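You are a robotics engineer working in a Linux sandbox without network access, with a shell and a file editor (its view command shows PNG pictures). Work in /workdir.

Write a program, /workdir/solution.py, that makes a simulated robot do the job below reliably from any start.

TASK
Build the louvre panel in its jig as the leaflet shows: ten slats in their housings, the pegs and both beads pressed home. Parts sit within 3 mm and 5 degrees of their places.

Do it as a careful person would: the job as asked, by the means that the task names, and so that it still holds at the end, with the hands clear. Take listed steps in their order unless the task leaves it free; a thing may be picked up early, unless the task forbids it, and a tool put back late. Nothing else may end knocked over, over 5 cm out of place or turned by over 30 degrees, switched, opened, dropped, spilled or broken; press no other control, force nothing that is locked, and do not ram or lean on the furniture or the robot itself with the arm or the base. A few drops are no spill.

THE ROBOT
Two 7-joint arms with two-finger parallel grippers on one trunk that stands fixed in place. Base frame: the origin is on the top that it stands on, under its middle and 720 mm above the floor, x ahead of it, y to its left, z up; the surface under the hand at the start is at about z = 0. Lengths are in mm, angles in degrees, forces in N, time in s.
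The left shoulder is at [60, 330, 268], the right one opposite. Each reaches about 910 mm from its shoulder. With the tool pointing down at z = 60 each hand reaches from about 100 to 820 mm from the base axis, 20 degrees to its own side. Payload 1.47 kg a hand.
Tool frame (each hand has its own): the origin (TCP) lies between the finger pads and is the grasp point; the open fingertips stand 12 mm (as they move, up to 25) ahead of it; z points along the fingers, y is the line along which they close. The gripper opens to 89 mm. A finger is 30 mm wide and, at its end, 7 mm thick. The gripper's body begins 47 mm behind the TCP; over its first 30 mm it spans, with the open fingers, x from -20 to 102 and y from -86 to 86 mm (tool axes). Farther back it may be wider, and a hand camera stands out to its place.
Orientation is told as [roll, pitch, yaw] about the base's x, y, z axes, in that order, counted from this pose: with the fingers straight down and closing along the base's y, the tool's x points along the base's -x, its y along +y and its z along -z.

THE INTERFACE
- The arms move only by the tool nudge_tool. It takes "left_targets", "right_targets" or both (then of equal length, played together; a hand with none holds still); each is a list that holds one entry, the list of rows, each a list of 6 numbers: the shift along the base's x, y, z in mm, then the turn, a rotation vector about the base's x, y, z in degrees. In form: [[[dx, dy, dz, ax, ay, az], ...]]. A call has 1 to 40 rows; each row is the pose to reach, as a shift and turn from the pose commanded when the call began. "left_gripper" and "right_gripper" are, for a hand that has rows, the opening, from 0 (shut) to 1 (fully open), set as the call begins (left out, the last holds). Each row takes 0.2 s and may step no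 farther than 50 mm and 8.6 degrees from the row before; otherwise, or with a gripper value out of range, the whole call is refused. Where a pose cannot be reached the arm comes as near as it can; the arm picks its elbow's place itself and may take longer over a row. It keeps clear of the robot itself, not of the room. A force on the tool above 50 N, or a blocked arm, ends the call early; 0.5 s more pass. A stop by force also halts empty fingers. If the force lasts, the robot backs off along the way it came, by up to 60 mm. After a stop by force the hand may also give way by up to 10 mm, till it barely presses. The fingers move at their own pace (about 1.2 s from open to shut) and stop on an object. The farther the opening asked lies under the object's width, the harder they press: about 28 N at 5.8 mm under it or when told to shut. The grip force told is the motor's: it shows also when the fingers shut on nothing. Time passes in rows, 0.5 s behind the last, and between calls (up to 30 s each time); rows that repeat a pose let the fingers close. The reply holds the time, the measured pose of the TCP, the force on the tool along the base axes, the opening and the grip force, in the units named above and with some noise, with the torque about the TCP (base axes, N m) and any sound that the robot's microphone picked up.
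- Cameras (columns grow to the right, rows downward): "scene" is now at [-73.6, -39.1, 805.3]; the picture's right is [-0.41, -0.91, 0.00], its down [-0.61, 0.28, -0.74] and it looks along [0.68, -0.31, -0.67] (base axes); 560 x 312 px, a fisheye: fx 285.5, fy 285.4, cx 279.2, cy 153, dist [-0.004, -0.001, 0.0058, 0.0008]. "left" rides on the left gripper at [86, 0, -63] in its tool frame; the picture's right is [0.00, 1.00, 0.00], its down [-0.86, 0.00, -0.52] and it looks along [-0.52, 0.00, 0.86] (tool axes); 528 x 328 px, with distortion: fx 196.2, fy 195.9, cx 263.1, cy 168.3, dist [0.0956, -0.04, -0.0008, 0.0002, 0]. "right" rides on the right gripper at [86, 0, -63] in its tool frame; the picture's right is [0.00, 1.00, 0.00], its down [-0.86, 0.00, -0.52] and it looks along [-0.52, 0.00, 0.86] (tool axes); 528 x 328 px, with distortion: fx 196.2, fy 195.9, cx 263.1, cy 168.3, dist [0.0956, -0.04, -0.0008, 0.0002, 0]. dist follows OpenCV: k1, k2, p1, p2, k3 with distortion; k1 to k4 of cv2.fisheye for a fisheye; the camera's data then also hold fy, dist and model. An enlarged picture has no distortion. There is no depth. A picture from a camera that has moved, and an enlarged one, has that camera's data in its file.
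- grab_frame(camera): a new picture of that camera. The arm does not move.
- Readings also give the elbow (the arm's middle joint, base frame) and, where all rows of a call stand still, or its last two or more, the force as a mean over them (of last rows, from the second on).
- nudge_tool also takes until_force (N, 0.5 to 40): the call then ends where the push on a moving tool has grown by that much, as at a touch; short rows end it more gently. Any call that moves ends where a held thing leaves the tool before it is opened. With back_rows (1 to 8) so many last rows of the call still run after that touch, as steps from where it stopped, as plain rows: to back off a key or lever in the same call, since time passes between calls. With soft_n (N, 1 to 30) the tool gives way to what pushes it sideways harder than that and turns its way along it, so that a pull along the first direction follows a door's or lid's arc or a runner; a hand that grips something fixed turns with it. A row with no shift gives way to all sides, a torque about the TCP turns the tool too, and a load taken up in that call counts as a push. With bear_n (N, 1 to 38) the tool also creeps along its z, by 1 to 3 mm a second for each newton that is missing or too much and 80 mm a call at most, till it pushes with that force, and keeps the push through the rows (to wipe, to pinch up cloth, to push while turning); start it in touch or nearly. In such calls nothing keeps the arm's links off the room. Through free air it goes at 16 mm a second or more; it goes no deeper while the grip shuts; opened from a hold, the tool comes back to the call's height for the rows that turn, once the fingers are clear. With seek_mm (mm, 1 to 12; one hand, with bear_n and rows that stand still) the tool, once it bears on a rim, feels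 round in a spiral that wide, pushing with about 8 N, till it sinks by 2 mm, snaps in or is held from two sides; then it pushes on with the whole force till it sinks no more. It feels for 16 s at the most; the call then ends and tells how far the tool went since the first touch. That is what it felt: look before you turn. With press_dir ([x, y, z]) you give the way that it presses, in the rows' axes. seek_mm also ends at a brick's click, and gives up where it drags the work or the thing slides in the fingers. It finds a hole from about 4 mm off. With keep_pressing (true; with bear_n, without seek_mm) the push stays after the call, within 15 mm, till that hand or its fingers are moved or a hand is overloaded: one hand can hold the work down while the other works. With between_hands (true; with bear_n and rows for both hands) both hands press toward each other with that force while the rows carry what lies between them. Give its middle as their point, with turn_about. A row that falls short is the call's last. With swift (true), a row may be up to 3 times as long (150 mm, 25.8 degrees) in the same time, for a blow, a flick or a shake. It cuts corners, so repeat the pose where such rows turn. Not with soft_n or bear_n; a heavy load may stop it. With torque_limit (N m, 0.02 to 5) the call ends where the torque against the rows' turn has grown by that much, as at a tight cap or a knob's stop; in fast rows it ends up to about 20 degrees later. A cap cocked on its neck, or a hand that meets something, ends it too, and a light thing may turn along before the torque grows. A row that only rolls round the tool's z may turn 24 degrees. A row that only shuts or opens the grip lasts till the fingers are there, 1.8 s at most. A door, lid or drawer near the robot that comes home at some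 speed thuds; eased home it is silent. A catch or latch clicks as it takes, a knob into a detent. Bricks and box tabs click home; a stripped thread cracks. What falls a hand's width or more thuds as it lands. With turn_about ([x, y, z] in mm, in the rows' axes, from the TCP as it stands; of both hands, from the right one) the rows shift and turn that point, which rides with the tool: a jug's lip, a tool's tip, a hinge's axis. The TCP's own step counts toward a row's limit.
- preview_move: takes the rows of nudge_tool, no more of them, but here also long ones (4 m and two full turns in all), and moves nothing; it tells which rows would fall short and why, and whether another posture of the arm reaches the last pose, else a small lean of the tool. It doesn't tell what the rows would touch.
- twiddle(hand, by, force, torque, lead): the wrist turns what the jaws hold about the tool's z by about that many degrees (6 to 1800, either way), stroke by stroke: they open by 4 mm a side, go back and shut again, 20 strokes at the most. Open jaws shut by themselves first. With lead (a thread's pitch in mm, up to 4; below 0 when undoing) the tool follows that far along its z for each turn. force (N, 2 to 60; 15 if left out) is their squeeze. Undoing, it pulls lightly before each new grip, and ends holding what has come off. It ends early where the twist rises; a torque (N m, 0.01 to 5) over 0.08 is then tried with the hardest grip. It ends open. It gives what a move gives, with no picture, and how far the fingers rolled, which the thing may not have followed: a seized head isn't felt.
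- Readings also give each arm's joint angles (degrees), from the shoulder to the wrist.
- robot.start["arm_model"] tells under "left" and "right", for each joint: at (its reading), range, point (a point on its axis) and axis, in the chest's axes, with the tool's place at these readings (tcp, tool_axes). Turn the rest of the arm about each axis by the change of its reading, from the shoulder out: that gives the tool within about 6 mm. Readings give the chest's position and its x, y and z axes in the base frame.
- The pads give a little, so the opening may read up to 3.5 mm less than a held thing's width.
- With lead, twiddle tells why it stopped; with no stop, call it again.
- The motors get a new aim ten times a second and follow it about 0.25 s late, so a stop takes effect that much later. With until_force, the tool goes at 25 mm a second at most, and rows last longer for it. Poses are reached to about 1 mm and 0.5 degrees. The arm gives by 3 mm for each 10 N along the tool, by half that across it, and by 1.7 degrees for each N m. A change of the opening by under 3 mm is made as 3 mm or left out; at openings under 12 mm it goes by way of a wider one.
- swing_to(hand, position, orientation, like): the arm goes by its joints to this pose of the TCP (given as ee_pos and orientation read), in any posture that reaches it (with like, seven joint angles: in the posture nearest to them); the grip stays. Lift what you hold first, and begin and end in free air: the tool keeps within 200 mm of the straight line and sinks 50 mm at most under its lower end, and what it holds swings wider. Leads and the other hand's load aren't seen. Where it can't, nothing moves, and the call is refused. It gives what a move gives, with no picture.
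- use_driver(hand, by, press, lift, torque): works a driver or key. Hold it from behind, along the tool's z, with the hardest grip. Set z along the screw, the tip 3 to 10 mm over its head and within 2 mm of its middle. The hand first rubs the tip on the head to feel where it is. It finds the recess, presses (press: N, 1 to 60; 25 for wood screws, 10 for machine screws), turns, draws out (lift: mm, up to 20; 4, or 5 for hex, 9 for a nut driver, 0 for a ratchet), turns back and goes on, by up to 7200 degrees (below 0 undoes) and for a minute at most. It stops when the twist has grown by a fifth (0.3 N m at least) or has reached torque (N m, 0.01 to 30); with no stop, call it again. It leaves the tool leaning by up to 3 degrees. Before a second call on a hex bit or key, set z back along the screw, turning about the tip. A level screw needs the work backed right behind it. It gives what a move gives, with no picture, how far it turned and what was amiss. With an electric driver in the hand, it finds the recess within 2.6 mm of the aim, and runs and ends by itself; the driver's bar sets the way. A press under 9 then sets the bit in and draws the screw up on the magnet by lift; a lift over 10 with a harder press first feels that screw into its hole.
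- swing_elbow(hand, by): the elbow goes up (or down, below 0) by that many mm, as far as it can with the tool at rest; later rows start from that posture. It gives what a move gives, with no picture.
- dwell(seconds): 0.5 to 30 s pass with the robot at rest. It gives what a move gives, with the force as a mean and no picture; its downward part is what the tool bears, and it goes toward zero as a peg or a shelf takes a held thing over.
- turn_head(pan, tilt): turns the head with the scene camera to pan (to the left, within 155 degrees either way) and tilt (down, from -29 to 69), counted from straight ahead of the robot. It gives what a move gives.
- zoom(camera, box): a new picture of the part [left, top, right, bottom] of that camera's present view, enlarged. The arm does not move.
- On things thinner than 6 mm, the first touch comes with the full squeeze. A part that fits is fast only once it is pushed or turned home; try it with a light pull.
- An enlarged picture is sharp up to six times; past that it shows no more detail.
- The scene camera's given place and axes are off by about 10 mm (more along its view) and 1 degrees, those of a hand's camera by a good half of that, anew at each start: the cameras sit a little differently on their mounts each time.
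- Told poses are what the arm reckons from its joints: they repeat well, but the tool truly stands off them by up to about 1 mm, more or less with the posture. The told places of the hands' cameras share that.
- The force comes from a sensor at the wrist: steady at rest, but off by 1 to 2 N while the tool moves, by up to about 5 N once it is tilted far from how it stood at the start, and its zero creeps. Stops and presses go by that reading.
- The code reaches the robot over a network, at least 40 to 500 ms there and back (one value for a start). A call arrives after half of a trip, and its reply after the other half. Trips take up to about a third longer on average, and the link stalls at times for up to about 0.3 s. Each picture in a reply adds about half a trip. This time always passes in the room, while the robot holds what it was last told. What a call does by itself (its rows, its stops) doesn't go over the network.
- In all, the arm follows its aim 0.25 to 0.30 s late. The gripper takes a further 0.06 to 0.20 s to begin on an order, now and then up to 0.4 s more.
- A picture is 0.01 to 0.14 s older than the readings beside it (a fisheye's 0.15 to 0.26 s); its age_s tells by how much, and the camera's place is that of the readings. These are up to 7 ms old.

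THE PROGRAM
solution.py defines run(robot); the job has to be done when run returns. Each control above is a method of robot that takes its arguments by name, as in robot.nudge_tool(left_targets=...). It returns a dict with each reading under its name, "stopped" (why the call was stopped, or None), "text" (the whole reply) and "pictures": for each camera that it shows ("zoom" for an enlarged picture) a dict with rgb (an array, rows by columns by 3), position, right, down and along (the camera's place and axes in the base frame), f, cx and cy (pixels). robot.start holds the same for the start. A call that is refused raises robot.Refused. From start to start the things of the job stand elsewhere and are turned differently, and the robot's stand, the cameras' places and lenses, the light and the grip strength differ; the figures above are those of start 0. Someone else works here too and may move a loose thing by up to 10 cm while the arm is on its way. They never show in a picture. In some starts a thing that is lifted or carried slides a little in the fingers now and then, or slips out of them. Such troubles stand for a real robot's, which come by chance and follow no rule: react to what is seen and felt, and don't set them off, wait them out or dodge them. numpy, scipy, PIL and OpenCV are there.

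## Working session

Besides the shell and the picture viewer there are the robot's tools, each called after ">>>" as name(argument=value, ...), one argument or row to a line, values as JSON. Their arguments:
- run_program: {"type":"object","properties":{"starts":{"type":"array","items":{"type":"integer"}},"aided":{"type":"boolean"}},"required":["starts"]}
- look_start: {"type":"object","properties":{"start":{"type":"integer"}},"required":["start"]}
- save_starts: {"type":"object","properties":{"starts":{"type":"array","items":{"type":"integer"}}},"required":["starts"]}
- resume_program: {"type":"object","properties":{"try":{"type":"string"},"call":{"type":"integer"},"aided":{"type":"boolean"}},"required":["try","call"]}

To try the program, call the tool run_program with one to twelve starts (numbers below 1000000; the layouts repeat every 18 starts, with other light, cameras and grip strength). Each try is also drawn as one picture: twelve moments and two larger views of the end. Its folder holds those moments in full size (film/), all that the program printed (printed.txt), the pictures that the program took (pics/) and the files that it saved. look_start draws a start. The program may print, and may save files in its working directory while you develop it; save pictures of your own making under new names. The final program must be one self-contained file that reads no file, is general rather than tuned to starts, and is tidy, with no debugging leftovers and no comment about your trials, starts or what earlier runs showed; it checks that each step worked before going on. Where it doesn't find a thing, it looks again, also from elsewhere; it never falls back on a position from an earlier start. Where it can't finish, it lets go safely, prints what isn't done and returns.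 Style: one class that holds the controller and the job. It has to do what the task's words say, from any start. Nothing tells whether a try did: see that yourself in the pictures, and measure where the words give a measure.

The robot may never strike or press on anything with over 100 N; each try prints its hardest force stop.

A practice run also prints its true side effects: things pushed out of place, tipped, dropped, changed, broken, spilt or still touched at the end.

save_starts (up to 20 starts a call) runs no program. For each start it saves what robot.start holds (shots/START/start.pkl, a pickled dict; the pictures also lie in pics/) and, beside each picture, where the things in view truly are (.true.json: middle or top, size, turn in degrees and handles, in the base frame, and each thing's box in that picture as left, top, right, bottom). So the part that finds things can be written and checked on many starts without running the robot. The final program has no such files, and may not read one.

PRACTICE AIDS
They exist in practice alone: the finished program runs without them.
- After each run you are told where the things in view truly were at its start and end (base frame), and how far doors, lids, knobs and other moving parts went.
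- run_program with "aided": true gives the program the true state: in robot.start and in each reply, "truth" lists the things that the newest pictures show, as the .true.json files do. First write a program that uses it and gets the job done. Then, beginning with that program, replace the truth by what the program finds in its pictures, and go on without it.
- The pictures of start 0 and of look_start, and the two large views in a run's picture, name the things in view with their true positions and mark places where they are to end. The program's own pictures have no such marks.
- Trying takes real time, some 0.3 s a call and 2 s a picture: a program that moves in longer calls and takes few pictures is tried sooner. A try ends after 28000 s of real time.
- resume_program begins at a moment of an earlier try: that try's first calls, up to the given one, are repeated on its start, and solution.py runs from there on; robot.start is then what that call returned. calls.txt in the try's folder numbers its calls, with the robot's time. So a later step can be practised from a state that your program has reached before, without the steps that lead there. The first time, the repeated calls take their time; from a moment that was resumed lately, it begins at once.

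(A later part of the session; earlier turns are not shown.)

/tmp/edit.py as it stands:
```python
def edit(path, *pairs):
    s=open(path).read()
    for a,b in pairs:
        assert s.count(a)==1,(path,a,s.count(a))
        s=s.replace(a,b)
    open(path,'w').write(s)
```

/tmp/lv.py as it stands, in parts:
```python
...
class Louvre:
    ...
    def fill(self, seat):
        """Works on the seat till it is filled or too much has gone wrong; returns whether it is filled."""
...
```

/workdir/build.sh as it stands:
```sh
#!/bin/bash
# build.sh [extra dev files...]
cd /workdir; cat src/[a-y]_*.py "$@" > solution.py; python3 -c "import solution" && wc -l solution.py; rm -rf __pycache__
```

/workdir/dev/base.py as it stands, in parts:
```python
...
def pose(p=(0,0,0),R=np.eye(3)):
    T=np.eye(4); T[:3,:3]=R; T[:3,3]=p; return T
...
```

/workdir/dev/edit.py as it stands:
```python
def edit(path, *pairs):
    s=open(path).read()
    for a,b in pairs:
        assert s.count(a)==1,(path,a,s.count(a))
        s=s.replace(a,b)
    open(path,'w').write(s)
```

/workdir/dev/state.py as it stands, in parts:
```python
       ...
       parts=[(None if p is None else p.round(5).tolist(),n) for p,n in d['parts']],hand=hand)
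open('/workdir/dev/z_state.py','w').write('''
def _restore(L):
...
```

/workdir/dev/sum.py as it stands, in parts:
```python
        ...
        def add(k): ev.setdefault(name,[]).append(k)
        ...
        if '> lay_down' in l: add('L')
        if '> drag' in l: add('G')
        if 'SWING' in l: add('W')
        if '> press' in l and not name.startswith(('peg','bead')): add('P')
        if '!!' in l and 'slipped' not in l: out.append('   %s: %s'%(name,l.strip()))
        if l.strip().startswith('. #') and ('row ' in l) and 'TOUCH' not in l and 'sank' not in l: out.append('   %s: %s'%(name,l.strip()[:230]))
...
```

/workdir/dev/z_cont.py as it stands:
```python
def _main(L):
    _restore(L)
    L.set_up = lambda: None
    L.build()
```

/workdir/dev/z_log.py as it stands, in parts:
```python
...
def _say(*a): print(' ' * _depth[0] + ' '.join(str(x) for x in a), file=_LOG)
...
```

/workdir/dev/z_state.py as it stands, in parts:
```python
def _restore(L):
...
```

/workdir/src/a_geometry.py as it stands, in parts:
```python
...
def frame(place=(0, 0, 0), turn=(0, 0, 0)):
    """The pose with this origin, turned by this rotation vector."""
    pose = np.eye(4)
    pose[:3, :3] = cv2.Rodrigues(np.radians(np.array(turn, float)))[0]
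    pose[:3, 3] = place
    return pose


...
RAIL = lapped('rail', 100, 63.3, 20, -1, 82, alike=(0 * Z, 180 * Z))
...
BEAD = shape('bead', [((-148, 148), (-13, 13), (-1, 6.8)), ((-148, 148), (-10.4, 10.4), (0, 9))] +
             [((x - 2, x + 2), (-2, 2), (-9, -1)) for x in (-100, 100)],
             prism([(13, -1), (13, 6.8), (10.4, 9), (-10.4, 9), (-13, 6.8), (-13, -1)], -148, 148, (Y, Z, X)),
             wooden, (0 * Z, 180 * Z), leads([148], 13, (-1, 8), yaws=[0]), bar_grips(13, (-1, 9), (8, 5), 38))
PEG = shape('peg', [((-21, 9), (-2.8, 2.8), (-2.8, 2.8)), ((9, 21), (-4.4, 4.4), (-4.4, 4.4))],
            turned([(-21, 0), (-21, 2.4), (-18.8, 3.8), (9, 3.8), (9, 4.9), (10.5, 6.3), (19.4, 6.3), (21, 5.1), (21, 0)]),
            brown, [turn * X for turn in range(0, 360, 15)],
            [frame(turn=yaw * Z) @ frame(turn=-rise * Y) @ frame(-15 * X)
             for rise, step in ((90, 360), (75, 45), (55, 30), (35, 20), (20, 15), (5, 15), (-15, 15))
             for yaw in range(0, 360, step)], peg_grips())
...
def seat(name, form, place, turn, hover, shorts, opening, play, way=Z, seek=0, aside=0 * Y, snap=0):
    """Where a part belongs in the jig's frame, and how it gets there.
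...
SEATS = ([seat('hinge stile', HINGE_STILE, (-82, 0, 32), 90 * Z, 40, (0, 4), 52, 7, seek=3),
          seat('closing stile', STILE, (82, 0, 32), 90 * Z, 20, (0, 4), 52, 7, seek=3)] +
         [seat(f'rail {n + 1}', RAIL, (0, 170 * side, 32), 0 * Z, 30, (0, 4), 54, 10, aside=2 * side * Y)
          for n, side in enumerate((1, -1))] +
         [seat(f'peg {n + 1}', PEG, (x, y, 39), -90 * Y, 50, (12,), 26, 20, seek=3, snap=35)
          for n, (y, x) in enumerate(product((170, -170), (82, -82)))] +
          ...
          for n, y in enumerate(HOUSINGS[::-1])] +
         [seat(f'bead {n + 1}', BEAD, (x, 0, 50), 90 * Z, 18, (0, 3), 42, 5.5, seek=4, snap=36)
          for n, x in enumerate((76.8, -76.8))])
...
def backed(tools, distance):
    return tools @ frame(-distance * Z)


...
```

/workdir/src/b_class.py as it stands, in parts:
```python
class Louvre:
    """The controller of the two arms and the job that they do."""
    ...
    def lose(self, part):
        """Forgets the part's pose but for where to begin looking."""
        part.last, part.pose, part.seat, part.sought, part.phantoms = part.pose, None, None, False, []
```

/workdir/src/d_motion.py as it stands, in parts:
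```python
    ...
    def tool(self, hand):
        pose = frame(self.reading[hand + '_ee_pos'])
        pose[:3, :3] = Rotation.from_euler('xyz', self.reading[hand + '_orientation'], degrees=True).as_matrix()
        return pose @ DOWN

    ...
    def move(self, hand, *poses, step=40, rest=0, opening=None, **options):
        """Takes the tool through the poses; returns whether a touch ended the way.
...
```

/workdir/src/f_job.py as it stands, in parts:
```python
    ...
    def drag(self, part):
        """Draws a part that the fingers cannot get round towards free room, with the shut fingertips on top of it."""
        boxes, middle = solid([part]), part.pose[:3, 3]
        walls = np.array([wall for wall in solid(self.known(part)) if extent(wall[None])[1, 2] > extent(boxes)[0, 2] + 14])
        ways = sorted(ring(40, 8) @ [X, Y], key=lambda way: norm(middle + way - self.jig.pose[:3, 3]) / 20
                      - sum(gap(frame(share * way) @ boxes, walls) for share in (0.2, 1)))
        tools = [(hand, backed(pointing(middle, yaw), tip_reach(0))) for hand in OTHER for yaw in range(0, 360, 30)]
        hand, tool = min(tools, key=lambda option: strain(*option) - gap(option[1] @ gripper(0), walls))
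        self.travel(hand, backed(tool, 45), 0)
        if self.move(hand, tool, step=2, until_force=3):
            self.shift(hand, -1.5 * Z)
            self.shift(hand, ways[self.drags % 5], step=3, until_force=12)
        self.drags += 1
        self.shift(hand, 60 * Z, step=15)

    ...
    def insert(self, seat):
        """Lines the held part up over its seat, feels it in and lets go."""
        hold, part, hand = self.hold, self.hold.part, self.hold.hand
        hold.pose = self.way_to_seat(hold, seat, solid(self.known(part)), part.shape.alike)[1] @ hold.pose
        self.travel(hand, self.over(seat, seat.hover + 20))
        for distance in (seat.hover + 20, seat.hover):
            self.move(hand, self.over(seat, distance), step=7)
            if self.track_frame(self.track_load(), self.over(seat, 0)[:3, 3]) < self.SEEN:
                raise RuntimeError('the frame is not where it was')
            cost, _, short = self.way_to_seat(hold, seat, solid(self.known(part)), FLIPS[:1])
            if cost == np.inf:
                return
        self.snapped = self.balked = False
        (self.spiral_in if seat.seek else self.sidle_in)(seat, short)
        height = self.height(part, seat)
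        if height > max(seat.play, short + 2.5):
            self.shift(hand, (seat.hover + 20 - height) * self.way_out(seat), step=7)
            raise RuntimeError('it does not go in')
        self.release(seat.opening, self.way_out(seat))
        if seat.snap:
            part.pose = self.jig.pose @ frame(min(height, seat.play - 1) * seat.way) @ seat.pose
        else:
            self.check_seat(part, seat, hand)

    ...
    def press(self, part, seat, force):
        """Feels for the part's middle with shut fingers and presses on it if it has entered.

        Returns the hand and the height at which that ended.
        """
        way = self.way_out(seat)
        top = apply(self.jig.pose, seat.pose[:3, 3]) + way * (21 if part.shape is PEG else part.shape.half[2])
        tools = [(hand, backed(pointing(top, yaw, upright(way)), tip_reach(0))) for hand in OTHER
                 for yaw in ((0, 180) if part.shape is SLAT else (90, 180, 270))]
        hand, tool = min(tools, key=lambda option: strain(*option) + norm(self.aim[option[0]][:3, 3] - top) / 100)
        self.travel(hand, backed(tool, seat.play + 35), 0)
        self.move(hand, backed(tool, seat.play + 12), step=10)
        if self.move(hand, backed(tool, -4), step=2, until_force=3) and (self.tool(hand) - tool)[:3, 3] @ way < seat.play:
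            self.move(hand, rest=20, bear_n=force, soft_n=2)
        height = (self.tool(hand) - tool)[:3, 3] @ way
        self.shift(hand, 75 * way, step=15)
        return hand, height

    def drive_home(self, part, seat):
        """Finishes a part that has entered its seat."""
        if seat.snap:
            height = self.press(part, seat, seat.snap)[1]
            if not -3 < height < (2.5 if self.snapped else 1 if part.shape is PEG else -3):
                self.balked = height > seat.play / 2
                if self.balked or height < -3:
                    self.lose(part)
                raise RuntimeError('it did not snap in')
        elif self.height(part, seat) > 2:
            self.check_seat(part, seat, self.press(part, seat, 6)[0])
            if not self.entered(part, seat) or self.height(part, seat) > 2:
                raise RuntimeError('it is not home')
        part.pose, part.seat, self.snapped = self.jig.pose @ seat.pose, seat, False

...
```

```bash
cd /workdir && sed -e "s/ T \[.* w / w /" -e 's/; the commanded.*//' runs/034_start40/log.txt | grep -v "^\s*\(frame\|held\)" | cut -c1-170 | sed -n 1,60p
```

```text
> fill hinge stile t=1545
> fill closing stile t=1545
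> fill rail 1 t=1545
> fill rail 2 t=1545
> inspect [4] t=1545
unfilled []
> fill hinge stile t=1552
> fill closing stile t=1552
> fill rail 1 t=1552
> fill rail 2 t=1552
> fill peg 1 t=1552
> fill peg 2 t=1552
> fill peg 3 t=1552
> fill peg 4 t=1552
> fill slat 1 t=1552
> fill slat 2 t=1552
> fill slat 3 t=1552
> fill slat 4 t=1552
> fill slat 5 t=1552
> fill slat 6 t=1552
> fill slat 7 t=1552
> fill slat 8 t=1552
> fill slat 9 t=1552
> fill slat 10 t=1552
 plan slat@[468.8  -6.2  26.4 118.4  -7.   -3.9] 0.2s
 > drag slat@[468.8  -6.2  26.4 118.4  -7.   -3.9] t=1552
  . #7 l  [469.1, -6.2, 95.2] F [-0.3, -0.3, 0.9] w 0.0 J [20, 22, 21, 113, -12, 47, -42]  
  . #8 l {'until_force': 3} [468.9, -6.7, 58.1] F [-0.5, -0.3, 1.0] w 0.0 J [20, 26, 20, 114, -13, 42, -41] row 22 (left hand): TOUCH
  . #10 l {'until_force': 12} [468.7, 33.9, 56.6] F [-0.3, -0.3, 0.8] w 0.0 J [16, 22, 20, 120, -12, 39, -46]  
 > find slat@None t=1575
  search 0.65 slat@[469.8  -9.2  23.9 103.1  -4.6  -4.4] err [ 0.8  1.8 -0.1] yaw -95.0 tilt 114 1.8s
  refit 0.63 last 0.64 slat@[469.7  -9.2  23.6 103.4  -4.6  -4.7] err [ 0.7  1.8 -0.4] yaw -95.0 tilt 114 #26
 plan slat@[469.7  -9.2  23.6 103.4  -4.6  -4.7] 0.2s
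 > drag slat@[469.7  -9.2  23.6 103.4  -4.6  -4.7] t=1606
  . #28 l  [469.6, -9.5, 92.9] F [0.0, -0.4, 0.6] w 0.0 J [19, 23, 22, 112, -12, 47, -43]  
  . #29 l {'until_force': 3} [469.8, -9.5, 58.4] F [0.0, -0.2, 1.0] w 0.0 J [20, 27, 21, 113, -14, 42, -41] row 19 (left hand): TOUCH
  . #31 l {'until_force': 12} [498.8, 19.5, 57.9] F [-1.2, -0.9, 3.5] w 0.0 J [16, 28, 20, 112, -13, 43, -46]  
 > find slat@None t=1628
  search 0.62 slat@[488.    7.   31.8  89.1  -5.9  -5.6] err [1.  0.  1.8] yaw -108.0 tilt 90 1.5s
  refit 0.72 last 0.72 slat@[488.5   6.7  30.4  89.7  -5.4  -5.4] err [ 1.5 -0.3  0.4] yaw -108.0 tilt 90 #49
 plan slat@[488.5   6.7  30.4  89.7  -5.4  -5.4] 14.5s 
      left [-40.   18.5  -0.   -0.  127.3 127.3] w36 
      right [  0.    0.   34.1   0.    0.  180. ] w6
 > pick left grip [-40.   18.5  -0.   -0.  127.3 127.3] w36 o46 of slat@[488.5   6.7  30.4  89.7  -5.4  -5.4] t=1664
  refit 0.51 last 0.51 slat@[488.5   7.   30.5  89.7  -5.4  -5.4] err [ 1.5 -0.   0.5] yaw -108.0 tilt 90 #51
  refit 0.59 last 0.63 slat@[488.8   6.9  30.5  89.7  -5.5  -5.4] err [ 1.8 -0.1  0.5] yaw -108.0 tilt 90 #53
  . #55 l {'until_force': 4} [449.1, 11.2, 48.7] F [-0.3, -0.2, 1.0] w 45.6 J [33, 22, 7, 121, -4, 37, 35]  
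  . #56 l  [449.0, 11.2, 48.6] F [-0.1, -0.3, 1.2] w 36.0 J [33, 22, 7, 121, -4, 37, 35]  
 plan slat@[489.    7.1  80.8  89.9  -5.3  -5.3] 0.6s 
      left [-40.   18.1  -0.   -0.  127.3 127.3] w36 
      right [  0.    0.   34.1   0.    0.  180. ] w6
 > hand_over right grip [  0.    0.   34.1   0.    0.  180. ] w6 o20 of slat@[489.    7.1  80.8  89.9  -5.3  -5.3] t=1693
   refit 0.65 last 0.73 slat@[565.3  92.  121.7  46.8   7.1  16.7] err [ 1.3 -0.   0.7] yaw 108.0 tilt 47 #60
  refit 0.71 last 0.71 slat@[561.1  90.4 120.9  47.4   7.3  16.8] err [-2.9 -1.6 -0.1] yaw 108.0 tilt 47 #63
  . #65 r {'until_force': 4} [568.9, 65.9, 143.9] F [-1.0, -0.5, -0.6] w 20.1 J [-1, 41, 34, 92, 34, 51, -15]  
  . #66 r  [569.2, 66.8, 144.0] F [-1.4, -0.4, -0.6] w 6.0 J [-1, 41, 34, 91, 34, 51, -15]  
   refit 0.78 last 0.76 slat@[564.8  91.7 121.2  47.4   7.6  16.6] err [ 0.8 -0.3  0.2] yaw 108.0 tilt 47 #71
 > insert slat 10 t=1721
   refit 0.59 last 0.56 slat@[ 497.4 -306.3   79.2  -45.     0.8    0.3] err [ 0.4 -0.3  0.2] yaw 90.0 tilt 45 #75
   refit 0.63 last 0.62 slat@[ 499.6 -319.9   65.   -44.9    0.7    0.2] err [ 2.6 -0.9 -1. ] yaw 90.0 tilt 45 #78
```

```bash
cd /workdir && sed -i 's/self.shift(hand, -1.5 \* Z)/self.shift(hand, -2.5 * Z)/' src/f_job.py && cd dev && python3 state.py ../runs/033_start50 1159 && cd .. && ./build.sh dev/z_log.py dev/z_state.py dev/z_cont.py
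```

```text
1159 refit 9
1542 solution.py
```

>>> resume_program(
  try="033_start50",
  call=1159,
  aided=true,
)

```text
start 50: the program ran to its end; ended at 3118 s after 308 calls; force stops 0; side effects: shutter hinged was pushed out of place; picture: runs/035_start50/film.png
truly, at the start (base frame, mm): closing stile middle [660.0, -177.0, 32.0], turned 90.0 degrees; louvre rail middle [467.0, -602.0, 32.0], turned 90.0 degrees; louvre rail middle [446.0, -535.0, 32.0], turned 81.0 degrees; louvre slat middle [607.0, 68.0, 33.0], turned 90.0 degrees; louvre slat middle [607.0, 115.0, 33.0], turned 90.0 degrees; louvre slat middle [607.0, 162.0, 33.0], turned 90.0 degrees; louvre slat middle [607.0, 209.0, 33.0], turned 90.0 degrees; louvre slat middle [607.0, 256.0, 33.0], turned 90.0 degrees; louvre slat middle [437.0, 68.0, 33.0], turned 90.0 degrees; louvre slat middle [437.0, 115.0, 33.0], turned 90.0 degrees; louvre slat middle [437.0, 162.0, 33.0], turned 90.0 degrees; louvre slat middle [437.0, 209.0, 33.0], turned 90.0 degrees; louvre slat middle [437.0, 256.0, 33.0], turned 90.0 degrees; cover bead middle [522.0, -467.0, 26.0], turned -180.0 degrees; oak peg middle [637.0, -617.0, 39.0], turned 90.0 degrees; oak peg middle [637.0, -581.0, 39.0], turned 90.0 degrees
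truly, at the end (base frame, mm): closing stile middle [559.0, -177.0, 36.0], turned 91.0 degrees; louvre rail middle [479.0, -347.0, 40.0], turned 91.0 degrees; louvre rail middle [475.0, -7.0, 40.0], turned 91.0 degrees; louvre slat middle [476.0, -81.0, 40.0], turned 94.0 degrees; louvre slat middle [477.0, -137.0, 40.0], turned 94.0 degrees; louvre slat middle [477.0, -193.0, 40.0], turned -86.0 degrees; louvre slat middle [478.0, -221.0, 40.0], turned 94.0 degrees; louvre slat middle [479.0, -305.0, 40.0], turned 94.0 degrees; louvre slat middle [476.0, -53.0, 40.0], turned 94.0 degrees; louvre slat middle [476.0, -109.0, 40.0], turned 94.0 degrees; louvre slat middle [477.0, -165.0, 40.0], turned 94.0 degrees; louvre slat middle [479.0, -277.0, 40.0], turned 94.0 degrees; louvre slat middle [478.0, -249.0, 40.0], turned 94.0 degrees; cover bead middle [622.0, 126.0, 23.0], turned 89.0 degrees; oak peg middle [561.0, -347.0, 43.0], turned 121.0 degrees; oak peg middle [398.0, -348.0, 51.0], turned -147.0 degrees
bead 2: it did not snap in
bead 2: the bead slipped out of the fingers
bead 2: the bead slipped out of the fingers
bead 2: the fingers met something above the bead
bead 2: the frame is not where it was
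bead 2: the frame is not where it was
bead 2: the fingers met something above the bead
bead 2: the left hand fell short
bead 2: the left hand fell short
Not done: bead 2
```

```bash
cd /workdir && grep -n "SWING" runs/035_start50/log.txt; awk '/fill bead 1/{f=1} f' runs/035_start50/log.txt | sed -e "s/ T \[.* w / w /" -e 's/; the commanded.*//' | cut -c1-230 | sed -n 1,90p
```

```text
35:  SWING left [-26.7, -28.3, -0.5, 118.6, 0.1, 89.5, -27.2] None
> fill bead 1 t=2512
 > pick right grip [  0.    0.   26.1   0.    0.  180. ] w26 o44 of bead@[ 520.8 -412.    26.2   -0.1   -0.1    0.1] t=2512
  refit 0.82 last 0.82 bead@[ 520.9 -411.9   26.1   -0.1   -0.1    0.1] err [-1.1 55.1  0.1] yaw -180.0 tilt 0 #55
  refit 0.85 last 0.82 bead@[ 521.  -411.9   26.    -0.1   -0.2    0.1] err [-1.  55.1  0. ] yaw -180.0 tilt 0 #57
  . #59 r {'until_force': 4} [521.1, -411.9, 52.0] F [-0.1, -0.9, 0.7] w 43.5 J [-8, 16, -2, 129, 1, 35, -11]  
  . #60 r  [521.2, -411.9, 52.2] F [0.0, -0.8, 0.8] w 26.1 J [-8, 16, -2, 129, 1, 35, -11]  
   refit 0.62 last 0.57 bead@[ 519.8 -411.7   79.2   -0.     0.8    0.1] err [-2.2 55.3 53.2] yaw -180.0 tilt 0 #63
   held [  0.5  -0.4  22.7  -1.2   0.1 180. ]
 > insert bead 1 t=2529
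   refit 0.64 last 0.62 bead@[ 573.  -175.    86.6    0.6   -0.6   89.8] err [ 51.  292.   60.6] yaw -180.0 tilt 0 #67
   held [   0.5   -0.2   22.7    1.2   -0.1 -179.7]
  frame 0.61 [496.27, -176.08, 0.0]
   refit 0.66 last 0.67 bead@[ 573.3 -174.4   66.1    0.7   -0.6   90.3] err [ 51.3 292.6  40.1] yaw -180.0 tilt 0 #70
   held [   0.5   -0.5   22.7    1.2   -0.1 -180. ]
  frame 0.62 [496.04, -176.37, 0.04]
  . #72 r {'until_force': 5} [574.1, -175.7, 84.7] F [0.2, -1.0, 0.4] w 26.1 J [2, 24, 16, 112, -8, 45, -68] row 7 (right hand): TOUCH
  . #73 r {'bear_n': 10, 'seek_mm': 4} [573.4, -179.0, 77.5] F [-0.3, -0.8, 1.5] w 26.1 J [1, 24, 16, 113, -8, 44, -68] row 11 (right hand): it sank and bears again, or is held from two side ['the right tool went since the first t
 > press bead@[ 572.9 -176.3   54.5    0.1    0.1   90. ] bead 1 36 t=2553
  . #76 r  [572.8, -177.0, 122.8] F [0.0, -0.9, 0.7] w 0.0 J [13, 19, 4, 110, -2, 51, 18]  
  . #78 r {'until_force': 3} [573.5, -175.9, 84.8] F [-0.4, -0.8, 1.4] w 0.0 J [13, 23, 4, 112, -2, 46, 18] row 10 (right hand): TOUCH
  . #79 r {'bear_n': 36} [575.0, -175.2, 83.2] F [0.3, -1.3, 36.3] w 0.0 J [13, 23, 4, 112, -2, 45, 18]  ['heard: snap']
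> fill bead 2 t=2569
 > pick right grip [  0.    0.   26.1   0.    0.  180. ] w26 o44 of bead@[ 521.  -466.    26.4   -0.1    0.1    0.1] t=2569
  refit 0.80 last 0.80 bead@[ 521.  -466.    26.4   -0.1    0.1    0.1] err [-1.   1.   0.4] yaw -180.0 tilt 0 #82
  refit 0.82 last 0.80 bead@[ 521.1 -466.1   26.3   -0.1   -0.     0.1] err [-0.9  0.9  0.3] yaw -180.0 tilt 0 #84
  . #86 r {'until_force': 4} [521.4, -465.8, 52.4] F [0.1, -0.8, 0.9] w 43.5 J [-9, 18, -8, 126, 4, 36, -20]  
  . #87 r  [521.7, -465.7, 52.7] F [-0.2, -0.9, 0.8] w 26.1 J [-8, 18, -8, 126, 4, 36, -19]  
   refit 0.69 last 0.72 bead@[ 520.9 -465.8   79.    -0.4    1.2   -0.2] err [-1.1  0.2  3. ] yaw 180.0 tilt 0 #90
   held [ -0.   -0.4  26.4  -0.    0.  179.8]
 > insert bead 2 t=2584
   refit 0.68 last 0.67 bead@[ 419.1 -175.1   90.9    0.     0.    89.9] err [-0.9 -0.1  2.9] yaw -90.0 tilt 0 #94
   held [ -0.   -0.6  26.4   0.    0.1 179.9]
  frame 0.59 [496.08, -175.98, -0.07]
   refit 0.69 last 0.69 bead@[ 419.7 -176.4   70.8    0.1    0.1   89.9] err [-0.3 -1.4  2.8] yaw -90.0 tilt 0 #97
   held [ -0.   -0.5  26.4   0.    0.  179.9]
  frame 0.59 [496.61, -175.97, -0.18]
  . #99 r {'until_force': 5} [420.9, -175.5, 84.8] F [-0.2, -1.4, 1.4] w 26.1 J [13, 0, 10, 144, 0, 36, -67] row 8 (right hand): TOUCH
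  . #100 r {'bear_n': 10, 'seek_mm': 4} [419.5, -178.3, 80.6] F [0.1, -1.0, 0.7] w 26.1 J [13, -1, 10, 146, -2, 34, -64] row 11 (right hand): it sank and bears again, or is held from two side ['the right tool went since the first 
 > press bead@[ 419.9 -175.7   54.2    0.1    0.1   89.8] bead 2 36 t=2612
  . #103 r  [420.3, -176.4, 123.6] F [0.1, -0.9, 0.6] w 0.0 J [7, -6, 16, 142, 2, 44, 22]  
  . #105 r {'until_force': 3} [420.4, -175.8, 88.4] F [0.2, -0.8, 0.6] w 0.0 J [7, -1, 16, 144, 1, 37, 23] row 9 (right hand): TOUCH
  . #106 r {'bear_n': 36} [420.6, -175.9, 88.0] F [-0.4, -1.6, 35.8] w 0.0 J [7, -1, 16, 144, 2, 36, 22]  
  . #107 r  [410.5, -178.8, 142.9] F [0.1, -0.8, 0.3] w 0.0 J [8, -9, 15, 141, 4, 49, 20]  ['heard: snap']
 > find bead@None t=2627
  search 0.55 bead@[ 418.7 -178.2   52.     6.1    6.5   90. ] err [-1.3 -1.2  2. ] yaw -90.0 tilt 0 2.1s
  refit 0.54 last 0.50 bead@[ 418.5 -178.3   52.4    6.8    8.1   89.9] err [-1.5 -1.3  2.4] yaw -90.0 tilt 0 #119
 > pick left grip [ 0.   0.  26.1  0.   0.   0. ] w26 o44 of bead@[ 418.5 -178.3   52.4    6.8    8.1   89.9] t=2654
  refit 0.47 last 0.47 bead@[ 417.6 -178.3   52.4    6.8    8.1   90.3] err [-2.4 -1.3  2.4] yaw -90.0 tilt 0 #122
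  refit 0.52 last 0.53 bead@[ 417.6 -178.3   52.3    6.8    8.1   90.1] err [-2.4 -1.3  2.3] yaw -90.0 tilt 0 #124
  . #126 l {'until_force': 4} [421.1, -178.0, 75.6] F [-0.5, -0.4, 0.4] w 44.4 J [38, 45, 19, 80, -6, 62, -34]  
  . #127 l  [422.1, -177.7, 76.1] F [1.7, -0.4, 0.4] w 26.7 J [38, 45, 19, 80, -6, 62, -34]  
   refit 0.64 last 0.64 bead@[ 417.3 -176.3  100.4    7.4    7.8   90.5] err [-0.7  1.7  3.4] yaw -89.0 tilt 15 #130
   held [-2.2 -0.5 26.3 -0.2  0.6 -0.5]
 > insert bead 2 t=2677
  . #131 l  [421.7, -177.9, 130.6] F [-0.8, -0.6, 0.2] w 0.0 J [41, 36, 18, 84, -11, 61, -30] row 3 (left hand): the held thing left the tool
  !! insert the bead slipped out of the fingers
 > find bead@None t=2680
  search 0.59 bead@[ 411.1 -166.6   62.7    7.7    8.6   90.1] err [-0.9 11.4  0.7] yaw -90.0 tilt 3 2.1s
  refit 0.59 last 0.58 bead@[ 411.2 -170.5   63.4    8.8   10.2   90. ] err [-0.8  7.5  1.4] yaw -90.0 tilt 3 #146
 > pick left grip [ 0.   0.  26.1  0.   0.   0. ] w26 o44 of bead@[ 411.2 -170.5   63.4    8.8   10.2   90. ] t=2714
  refit 0.50 last 0.50 bead@[ 410.5 -170.5   63.4    8.8   10.3   90.4] err [-1.5  7.5  1.4] yaw -90.0 tilt 3 #149
  refit 0.51 last 0.51 bead@[ 410.4 -170.5   63.3    8.8   10.2   90.2] err [-1.6  7.5  1.3] yaw -90.0 tilt 3 #151
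  . #153 l {'until_force': 4} [416.2, -170.3, 88.3] F [-0.6, -0.3, 0.3] w 43.5 J [39, 43, 17, 80, -1, 65, -36]  
  . #154 l  [416.1, -169.5, 88.6] F [-0.2, 2.0, 0.5] w 26.7 J [39, 43, 17, 80, -2, 65, -36]  
  . #155 l  [415.8, -170.2, 139.8] F [-0.8, -0.5, 0.2] w 0.0 J [39, 40, 18, 77, -1, 72, -36] row 6 (left hand): the held thing left the tool
  !! pick the bead slipped out of the fingers
 > find bead@None t=2738
  search 0.60 bead@[ 391.  -218.8   50.5  -76.   -76.8   64.5] err [-14.  -40.8 -11.5] yaw -89.0 tilt 3 2.2s
  refit 0.56 last 0.48 bead@[ 391.1 -217.8   50.5  -76.3  -76.7   65.4] err [-13.9 -39.8 -11.5] yaw -89.0 tilt 3 #170
 plan bead@[ 391.1 -217.8   50.5  -76.3  -76.7   65.4] 21.8s 
      left [  0.  -30.1   4.   90.    0.    0. ] w10 
      right [-38.    0.   26.1   0.    0.    0. ] w26
 > pick left grip [  0.  -30.1   4.   90.    0.    0. ] w10 o28 of bead@[ 391.1 -217.8   50.5  -76.3  -76.7   65.4] t=2772
  refit 0.47 last 0.47 bead@[ 390.3 -217.9   50.4  -76.1  -77.1   65.7] err [-14.7 -39.9 -11.6] yaw -89.0 tilt 3 #173
  refit 0.48 last 0.48 bead@[ 390.5 -217.9   50.4  -76.2  -77.    65.6] err [-14.5 -39.9 -11.6] yaw -89.0 tilt 3 #175
  . #177 l {'until_force': 4} [380.0, -217.6, 92.7] F [-0.8, -1.2, 0.6] w 28.1 J [43, 39, 24, 89, -30, 53, -9] row 11 (left hand): TOUCH
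  !! pick the fingers met something above the bead
 > find bead@None t=2811
  search 0.67 bead@[ 404.8 -177.3   60.2    0.1    0.2   90.7] err [-0.2  0.7 -1.8] yaw -89.0 tilt 3 2.1s
  refit 0.63 last 0.62 bead@[ 404.9 -176.2   60.    -0.5    0.1   90.7] err [-0.1  1.8 -2. ] yaw -89.0 tilt 3 #190
 > pick left grip [ 0.   0.  26.1  0.   0.   0. ] w26 o44 of bead@[ 404.9 -176.2   60.    -0.5    0.1   90.7] t=2843
  refit 0.58 last 0.58 bead@[ 403.8 -176.2   59.9   -0.5    0.1   90.8] err [-1.2  1.8 -2.1] yaw -89.0 tilt 3 #193
  refit 0.60 last 0.58 bead@[ 403.6 -176.2   59.9   -0.5    0.1   90.8] err [-1.4  1.8 -2.1] yaw -89.0 tilt 3 #195
  . #197 l {'until_force': 4} [404.0, -175.8, 85.8] F [-0.7, -0.9, 0.4] w 44.1 J [38, 38, 23, 91, -17, 54, -23]  
  . #198 l  [404.1, -176.1, 86.9] F [-0.5, -1.2, 2.2] w 26.4 J [38, 38, 23, 91, -17, 54, -23]  
  . #199 l  [404.1, -176.1, 136.4] F [-0.6, -0.7, -0.3] w 26.4 J [37, 34, 24, 88, -15, 60, -24]  ['heard: pop']
   refit 0.43 last 0.48 bead@[ 404.  -176.2  115.9   -0.5    0.5   90.8] err [-1.   1.8  4.9] yaw -89.0 tilt 5 #201
   held [-0.1 -0.6 20.5 -0.1 -0.1 -0. ]
 plan bead@[ 403.5 -176.2  115.9   -0.5    0.4   90.8] 5.5s 
      left [-0.1 -0.6 20.5 -0.1 -0.1 -0. ] w26 
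```

View /workdir/runs/035_start50/film.png

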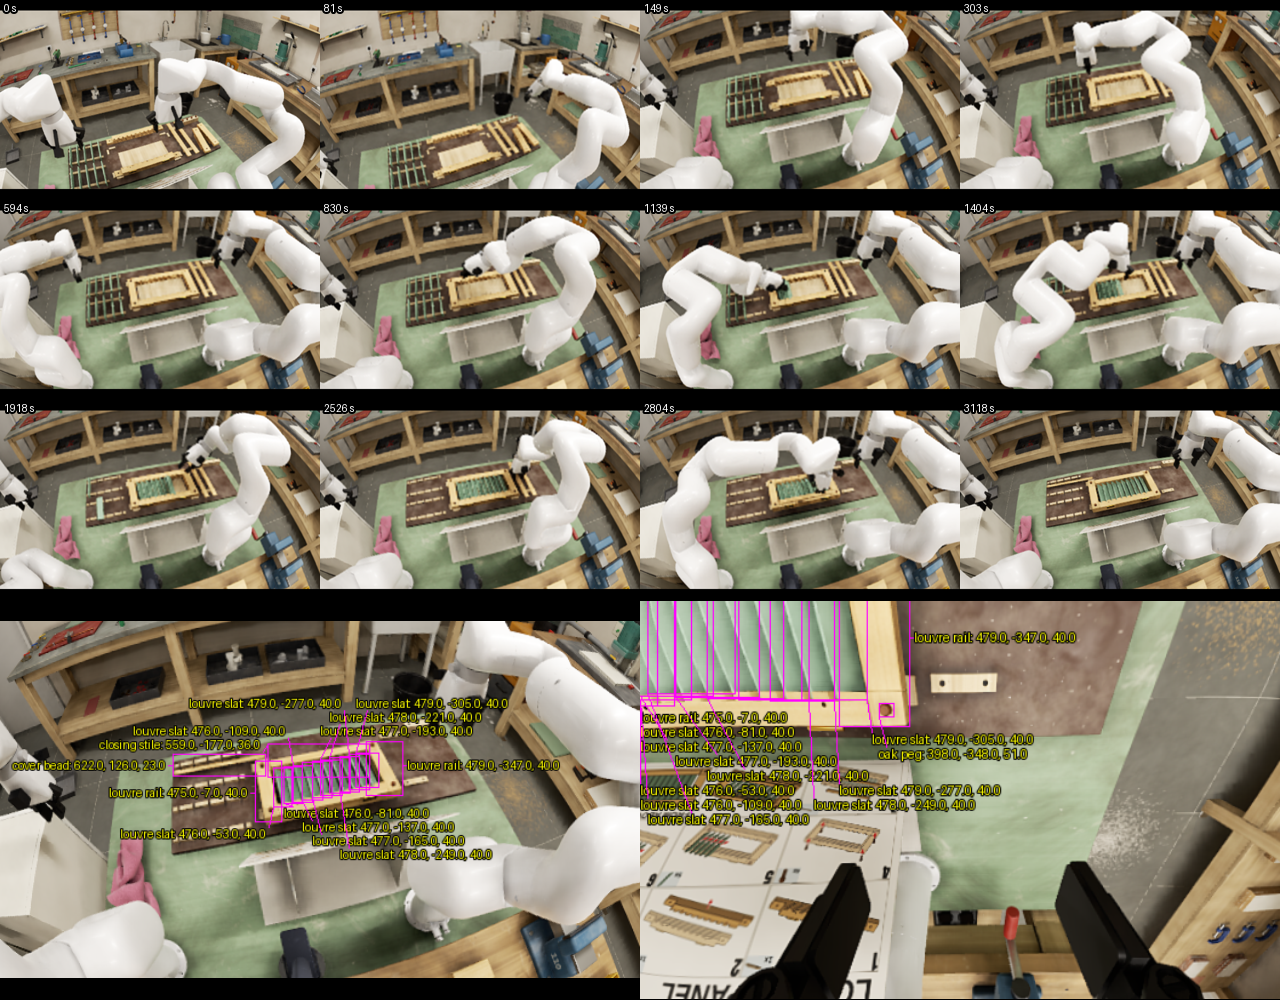

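```bash
cd /workdir && cat > /tmp/e3.py <<'EOF'
import sys; sys.path.insert(0,'/workdir/dev')
from edit import edit
edit('/workdir/src/a_geometry.py',("(0, 3), 42, 5.5, seek=4","(0, 3), 42, 6.5, seek=4"))
edit('/workdir/src/f_job.py',
("""        if height > max(seat.play, short + 2.5):
""","""        if height > max(seat.play, short + 2.5) and not self.snapped:
"""),
("""        Returns the hand and the height at which that ended.
""","""        A bead with one pin on the rim is first rubbed round. Returns the hand and the height at which the press ended.
"""),
("""        if self.move(hand, backed(tool, -4), step=2, until_force=3) and (self.tool(hand) - tool)[:3, 3] @ way < seat.play:
            self.move(hand, rest=20, bear_n=force, soft_n=2)
""","""        touched = self.move(hand, backed(tool, -4), step=2, until_force=3)
        height = (self.tool(hand) - tool)[:3, 3] @ way
        if touched and height < seat.play:
            if part.shape is BEAD and height > 3:
                self.move(hand, rest=10, bear_n=10, seek_mm=seat.seek)
            self.move(hand, rest=20, bear_n=force, soft_n=2)
"""),
("""            if not -3 < height < (2.5 if self.snapped else 1 if part.shape is PEG else -3):
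                self.balked = height > seat.play / 2
                if self.balked or height < -3:
                    self.lose(part)
                raise RuntimeError('it did not snap in')
""","""            if not (self.snapped or part.shape is PEG and -3 < height < 1):
                self.balked = height > seat.play / 2
                self.lose(part)
                raise RuntimeError('it did not snap in')
            if height > 2.5:
                raise RuntimeError('it is not home')
"""))
EOF
python3 /tmp/e3.py; sed -n '1255,1268p' runs/035_start50/calls.txt; head -3 runs/035_start50/calls.txt; wc -l runs/035_start50/calls.txt
echo "presses with 35/36 N, and of them without a snap heard:"; cat runs/03[13]*/log.txt | grep -c "'bear_n': 3[56]"; grep "'bear_n': 3[56]" runs/03[1345]*/log.txt | grep -v "heard: snap" | sed -e "s/ T \[.* J \[[^]]*\]//" | cut -c1-170
```

```text
1255 2593.9 s nudge_tool
1256 2594.2 s grab_frame
1257 2594.6 s zoom
1258 2596.3 s nudge_tool
1259 2598.7 s nudge_tool
1260 2608.5 s nudge_tool
1261 2609.9 s nudge_tool
1262 2611.9 s nudge_tool
1263 2616.2 s nudge_tool
1264 2617.6 s nudge_tool
1265 2620.1 s nudge_tool
1266 2625.1 s nudge_tool
1267 2627.0 s nudge_tool
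1268 2631.1 s nudge_tool
1 4.7 s nudge_tool
2 6.6 s nudge_tool
3 11.4 s nudge_tool
1467 runs/035_start50/calls.txt
presses with 35/36 N, and of them without a snap heard:
72
runs/033_start46/log.txt:  . #224 r {'bear_n': 35} [530.0, -38.7, 96.5] F [-0.4, 3.6, 33.3]  
runs/033_start46/log.txt:  . #229 r {'bear_n': 35} [530.5, -40.0, 96.8] F [-0.3, 3.1, 33.8]  
runs/033_start46/log.txt:  . #234 r {'bear_n': 35} [529.9, -39.7, 96.8] F [-0.1, 2.6, 34.4]  
runs/033_start46/log.txt:  . #239 r {'bear_n': 35} [530.4, -39.4, 96.8] F [-0.5, 2.3, 34.6]  
runs/033_start46/log.txt:  . #244 r {'bear_n': 35} [530.8, -39.4, 96.8] F [-1.1, 2.5, 35.6]  
runs/033_start46/log.txt:  . #249 r {'bear_n': 35} [530.9, -39.2, 96.7] F [-0.5, 2.9, 33.9]  
runs/033_start46/log.txt:  . #254 r {'bear_n': 35} [531.7, -40.9, 97.0] F [-0.2, 2.3, 34.1]  
runs/033_start46/log.txt:  . #259 r {'bear_n': 35} [531.6, -38.7, 96.5] F [-0.6, 2.6, 35.4]  
runs/033_start46/log.txt:  . #264 r {'bear_n': 35} [530.3, -38.5, 96.4] F [-0.7, 2.8, 34.4]  
runs/035_start50/log.txt:  . #106 r {'bear_n': 36} [420.6, -175.9, 88.0] F [-0.4, -1.6, 35.8]  
```

```bash
cd /workdir/dev && python3 state.py ../runs/035_start50 119 && cd .. && ./build.sh dev/z_log.py dev/z_state.py dev/z_cont.py
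```

```text
119 refit 5
1547 solution.py
```

>>> resume_program(
  try="035_start50",
  call=1262,
  aided=true,
)

```text
start 50: the program ran to its end; ended at 2642 s after 16 calls; force stops 0; side effects: none; picture: runs/036_start50/film.png
truly, at the start (base frame, mm): closing stile middle [660.0, -177.0, 32.0], turned 90.0 degrees; louvre rail middle [467.0, -602.0, 32.0], turned 90.0 degrees; louvre rail middle [446.0, -535.0, 32.0], turned 81.0 degrees; louvre slat middle [607.0, 68.0, 33.0], turned 90.0 degrees; louvre slat middle [607.0, 115.0, 33.0], turned 90.0 degrees; louvre slat middle [607.0, 162.0, 33.0], turned 90.0 degrees; louvre slat middle [607.0, 209.0, 33.0], turned 90.0 degrees; louvre slat middle [607.0, 256.0, 33.0], turned 90.0 degrees; louvre slat middle [437.0, 68.0, 33.0], turned 90.0 degrees; louvre slat middle [437.0, 115.0, 33.0], turned 90.0 degrees; louvre slat middle [437.0, 162.0, 33.0], turned 90.0 degrees; louvre slat middle [437.0, 209.0, 33.0], turned 90.0 degrees; louvre slat middle [437.0, 256.0, 33.0], turned 90.0 degrees; cover bead middle [522.0, -467.0, 26.0], turned -180.0 degrees; oak peg middle [637.0, -617.0, 39.0], turned 90.0 degrees; oak peg middle [637.0, -581.0, 39.0], turned 90.0 degrees
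truly, at the end (base frame, mm): closing stile middle [579.0, -177.0, 32.0], turned 90.0 degrees; louvre rail middle [497.0, -347.0, 32.0], turned 90.0 degrees; louvre rail middle [497.0, -7.0, 32.0], turned 90.0 degrees; louvre slat middle [497.0, -80.0, 32.0], turned 90.0 degrees; louvre slat middle [497.0, -136.0, 32.0], turned 90.0 degrees; louvre slat middle [497.0, -192.0, 32.0], turned -90.0 degrees; louvre slat middle [497.0, -220.0, 32.0], turned 90.0 degrees; louvre slat middle [496.0, -304.0, 32.0], turned 90.0 degrees; louvre slat middle [496.0, -52.0, 32.0], turned 90.0 degrees; louvre slat middle [496.0, -108.0, 32.0], turned 90.0 degrees; louvre slat middle [497.0, -164.0, 32.0], turned 90.0 degrees; louvre slat middle [496.0, -276.0, 32.0], turned 90.0 degrees; louvre slat middle [497.0, -248.0, 32.0], turned 90.0 degrees; cover bead middle [420.0, -176.0, 50.0], turned -90.0 degrees; oak peg middle [415.0, -346.0, 39.0], turned -148.0 degrees; cover bead middle [574.0, -177.0, 50.0], turned -90.0 degrees
The panel is built.
```

```bash
cd /workdir && tail -8 runs/036_start50/log.txt | sed -e "s/ T \[.* J \[[^]]*\]//" | cut -c1-260; cd dev; grep -n "> fill peg 3" -A3 ../runs/033_start46/log.txt | cut -c1-120; sed -n 214,218p ../runs/033_start46/calls.txt; python3 state.py ../runs/033_start46 199; cd ..; ./build.sh dev/z_log.py dev/z_state.py dev/z_cont.py
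```

```text
> fill bead 2 t=2624
 > press bead@[ 418.7 -178.2   52.     6.1    6.5   90. ] bead 2 36 t=2624
  . #10 r  [420.1, -176.9, 125.0] F [0.1, -1.2, 0.8]  
  . #12 r {'until_force': 3} [419.8, -175.8, 84.8] F [0.0, -0.8, 1.3] row 11 (right hand): TOUCH; the commanded pose now lies on the row's l 
  . #13 r {'bear_n': 36} [420.3, -176.1, 83.2] F [-0.8, -1.9, 36.2]  ['heard: snap']
> fill bead 1 t=2639
> fill bead 2 t=2639
END t=2642 calls 15 cpu 1
116:> fill peg 3 t=423
117- > pick right grip [36.1 -0.   0.  69.3 69.3 69.3] w13 o31 of peg@[ 586.9 -280.1   39.1   65.2  -71.7   65.3] t=423
118-  refit 0.76 last 0.68 peg@[ 587.3 -279.9   39.1   65.2  -71.7   65.3] err [0.3 1.1 0.1] yaw 90.0 tilt 0 #199
119-  refit 0.76 last 0.60 peg@[ 587.4 -279.9   39.1   65.3  -71.7   65.4] err [0.4 1.1 0.1] yaw 90.0 tilt 0 #202
214 451.3 s grab_frame
215 451.8 s zoom
216 453.4 s nudge_tool
217 456.7 s nudge_tool
218 465.1 s nudge_tool
199 refit 18
1547 solution.py
```

```bash
cd /workdir && cat > dev/z_upto8.py <<'EOF'
def _main(L):
    _restore(L)
    print([L.fill(seat) for seat in SEATS[:8]])
EOF
./build.sh dev/z_log.py dev/z_state.py dev/z_upto8.py
```

```text
1546 solution.py
```

>>> resume_program(
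  try="033_start46",
  call=199,
  aided=true,
)

```text
start 46: the program ran to its end; ended at 541 s after 61 calls; force stops 0; side effects: none; picture: runs/037_start46/film.png
truly, at the start (base frame, mm): closing stile middle [610.0, 123.0, 32.0], turned 90.0 degrees; louvre rail middle [458.0, -361.0, 24.0], turned 86.0 degrees; louvre rail middle [417.0, -230.0, 32.0], turned 90.0 degrees; louvre slat middle [557.0, 368.0, 33.0], turned 90.0 degrees; louvre slat middle [557.0, 415.0, 33.0], turned 90.0 degrees; louvre slat middle [557.0, 462.0, 33.0], turned 90.0 degrees; louvre slat middle [557.0, 509.0, 33.0], turned 90.0 degrees; louvre slat middle [557.0, 556.0, 33.0], turned 90.0 degrees; louvre slat middle [387.0, 368.0, 33.0], turned 90.0 degrees; louvre slat middle [387.0, 415.0, 33.0], turned 90.0 degrees; louvre slat middle [387.0, 462.0, 33.0], turned 90.0 degrees; louvre slat middle [387.0, 509.0, 33.0], turned 90.0 degrees; louvre slat middle [387.0, 556.0, 33.0], turned 90.0 degrees; cover bead middle [472.0, -167.0, 26.0], turned 180.0 degrees; oak peg middle [587.0, -317.0, 39.0], turned 90.0 degrees; oak peg middle [587.0, -281.0, 39.0], turned 90.0 degrees
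truly, at the end (base frame, mm): closing stile middle [529.0, 123.0, 32.0], turned 90.0 degrees; louvre rail middle [447.0, -47.0, 32.0], turned 90.0 degrees; louvre rail middle [447.0, 293.0, 32.0], turned 90.0 degrees; louvre slat middle [557.0, 368.0, 33.0], turned 90.0 degrees; louvre slat middle [557.0, 415.0, 33.0], turned 90.0 degrees; louvre slat middle [557.0, 462.0, 33.0], turned 90.0 degrees; louvre slat middle [557.0, 509.0, 33.0], turned 90.0 degrees; louvre slat middle [557.0, 556.0, 33.0], turned 90.0 degrees; louvre slat middle [387.0, 368.0, 33.0], turned 90.0 degrees; louvre slat middle [387.0, 415.0, 33.0], turned 90.0 degrees; louvre slat middle [387.0, 462.0, 33.0], turned 90.0 degrees; louvre slat middle [387.0, 509.0, 33.0], turned 90.0 degrees; louvre slat middle [387.0, 556.0, 33.0], turned 90.0 degrees; cover bead middle [472.0, -167.0, 26.0], turned -180.0 degrees; oak peg middle [365.0, -47.0, 39.0], turned 121.0 degrees; cover bead middle [472.0, -113.0, 26.0], turned -180.0 degrees
[True, True, True, True, True, True, True, True]
```

```bash
cd /workdir && awk '/fill peg 3/{f=1} f' runs/037_start46/log.txt | grep '\. #\|fill\|!!' | sed -e "s/ T \[.* J \[[^]]*\]//" -e 's/; the commanded.*//' | cut -c1-250; echo; grep -n "fill rail 2" -A32 runs/033_start46/log.txt | sed -e "s/ T \[.* J \[[^]]*\]//" -e 's/; the commanded.*//' | cut -c1-150 | tail -22
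```

```text
> fill peg 3 t=431
  . #9 r {'until_force': 4} [587.6, -280.1, 75.7] F [0.2, 0.2, -0.5]  
  . #10 r  [587.3, -280.2, 75.5] F [0.0, -0.2, -0.6]  
  . #22 r {'until_force': 5} [530.5, -45.9, 106.2] F [0.2, 0.0, -0.3] row 14 (right hand): TOUCH
  . #23 r {'bear_n': 10, 'seek_mm': 3} [530.7, -44.7, 87.9] F [0.2, 0.0, 0.0] row 11 (right hand): it sank and bears again, or is held from two side ['the right tool went since the first touch: [-0.5, 0.4, -6.3]']
  . #26 r  [530.1, -44.9, 139.7] F [0.0, -0.1, -0.5]  
  . #28 r {'until_force': 3} [530.2, -45.6, 97.2] F [0.0, -0.4, -0.1] row 12 (right hand): TOUCH
  . #29 r {'bear_n': 35} [528.9, -46.6, 83.8] F [-0.3, -0.1, 34.0]  ['heard: snap']
> fill peg 4 t=485
  . #38 r {'until_force': 4} [587.6, -315.8, 74.8] F [0.2, 0.0, -0.3]  
  . #39 r  [587.7, -315.9, 75.1] F [0.1, 0.0, 0.0]  
  . #51 r {'until_force': 5} [365.6, -45.7, 104.0] F [0.1, -0.2, -0.3] row 14 (right hand): TOUCH
  . #52 r {'bear_n': 10, 'seek_mm': 3} [366.9, -45.3, 87.5] F [-0.5, -0.7, 0.4] row 11 (right hand): it sank and bears again, or is held from two side ['the right tool went since the first touch: [0.6, -0.1, -15.9]']
  . #55 r  [365.6, -46.3, 139.1] F [0.1, -0.5, -0.7]  
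  . #58 r {'until_force': 3} [365.1, -46.1, 97.0] F [0.3, -0.3, 0.1] row 12 (right hand): TOUCH
  . #59 r {'bear_n': 35} [364.2, -47.0, 83.5] F [-0.6, -1.2, 34.8]  ['heard: snap']

84-   held [ 37.8   6.5   3.8  72.   65.  112.7]
85-  frame 0.63 [446.22, 124.53, 0.05]
86-   refit 0.56 last 0.50 peg@[527.9 294.2  89.1  -0.  -90.3   0.3] err [-59.1 575.2  50.1] yaw 90.0 tilt 0 #152
87-   held [ 37.5   6.6   3.7  72.1  64.8 112.5]
88-  frame 0.69 [446.36, 124.4, 0.06]
89-  . #154 l {'until_force': 5} [524.1, 300.8, 95.8] F [-0.1, 0.2, -1.6] row 17 (left hand): TOUCH
90-  . #155 l {'bear_n': 10, 'seek_mm': 3} [525.5, 301.3, 85.4] F [0.8, 0.5, 4.7]  ['the left tool went since the first touch: [-0.1, 1.0, -7.9]']
91- > press peg@[528.2 294.5  48.    0.  -90.    0.1] peg 1 35 t=336
92-  . #158 l  [528.1, 294.6, 138.8] F [-0.1, 0.1, 0.3]  
93-  . #161 l {'until_force': 3} [528.4, 294.5, 94.3] F [-0.3, 0.1, 0.8] row 14 (left hand): TOUCH
94-  . #162 l {'bear_n': 35} [527.5, 294.1, 83.4] F [-1.8, -0.5, 35.1]  ['heard: snap']
95-> fill peg 2 t=354
96- > pick right grip [37.5  3.1 -3.1 31.4 98.9 41. ] w13 o31 of peg@[ 586.9 -244.    39.1   61.1  -74.    61.2] t=354
97-  refit 0.75 last 0.71 peg@[ 587.2 -244.    39.1   61.   -74.1   61.1] err [ 0.2 37.   0.1] yaw 90.0 tilt 0 #167
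98-  refit 0.80 last 0.68 peg@[ 587.2 -244.    39.1   60.9  -74.1   61.1] err [ 0.2 37.   0.1] yaw 90.0 tilt 0 #170
99-  . #172 r {'until_force': 4} [585.4, -240.2, 76.7] F [-0.5, 0.8, 2.8]  
100-  . #173 r  [584.8, -240.3, 77.2] F [-1.0, 0.6, 4.3]  
101-   refit 0.54 last 0.49 peg@[ 587.1 -244.3   86.6   60.9  -74.2   60.9] err [ 0.1 36.7 47.6] yaw 90.0 tilt 0 #176
102-   held [37.8  3.2 -3.4 31.3 98.7 41. ]
103- > insert peg 2 t=374
104-   refit 0.61 last 0.56 peg@[364.5 294.9 108.7   0.3 -90.5  -0.4] err [-222.5  575.9   69.7] yaw 90.0 tilt 0 #180
105-   held [  37.6   -4.3    2.7  -80.8   60.1 -103.6]
```

```bash
cd /workdir && cat > dev/z_jit.py <<'EOF'
import random
_jr = random.Random()
_spiral0, _sidle0 = Louvre.spiral_in, Louvre.sidle_in
def _jitter(self, seat, d, yaw):
    change = frame(self.hold.part.pose[:3, 3]) @ frame(d, yaw * Z) @ frame(-self.hold.part.pose[:3, 3])
    self.hold.pose = inv(change @ self.hold.part.pose) @ self.tool(self.hold.hand)
    _say('JITTER', np.array(d), '%.2f' % yaw)
def _spiral(self, seat, short):
    part = self.hold.part; part.jit = getattr(part, 'jit', 0) + 1
    if _jr.random() < 0.9 * 0.4 ** (part.jit - 1):
        r = 2.2 if part.shape is PEG else 2.0
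        _jitter(self, seat, (_jr.uniform(-r, r), _jr.uniform(-r, r), 0), _jr.uniform(-0.9, 0.9))
    return _spiral0(self, seat, short)
def _sidle(self, seat, short):
    if self.hold.part.shape is RAIL: _jitter(self, seat, -seat.aside * _jr.uniform(0.5, 1.6), 0)
    return _sidle0(self, seat, short)
Louvre.spiral_in, Louvre.sidle_in = _spiral, _sidle
EOF
python3 - <<'EOF'
import sys; sys.path.insert(0,'/workdir/dev')
from edit import edit
edit('/workdir/dev/sum.py',("        if '> drag' in l: add('G')\n","        if '> drag' in l: add('G')\n        if 'JITTER' in l: add('j')\n        if '> press' in l and name.startswith(('peg','bead')): add('.')\n"))
EOF
./build.sh dev/z_log.py dev/z_jit.py
```

```text
1549 solution.py
```

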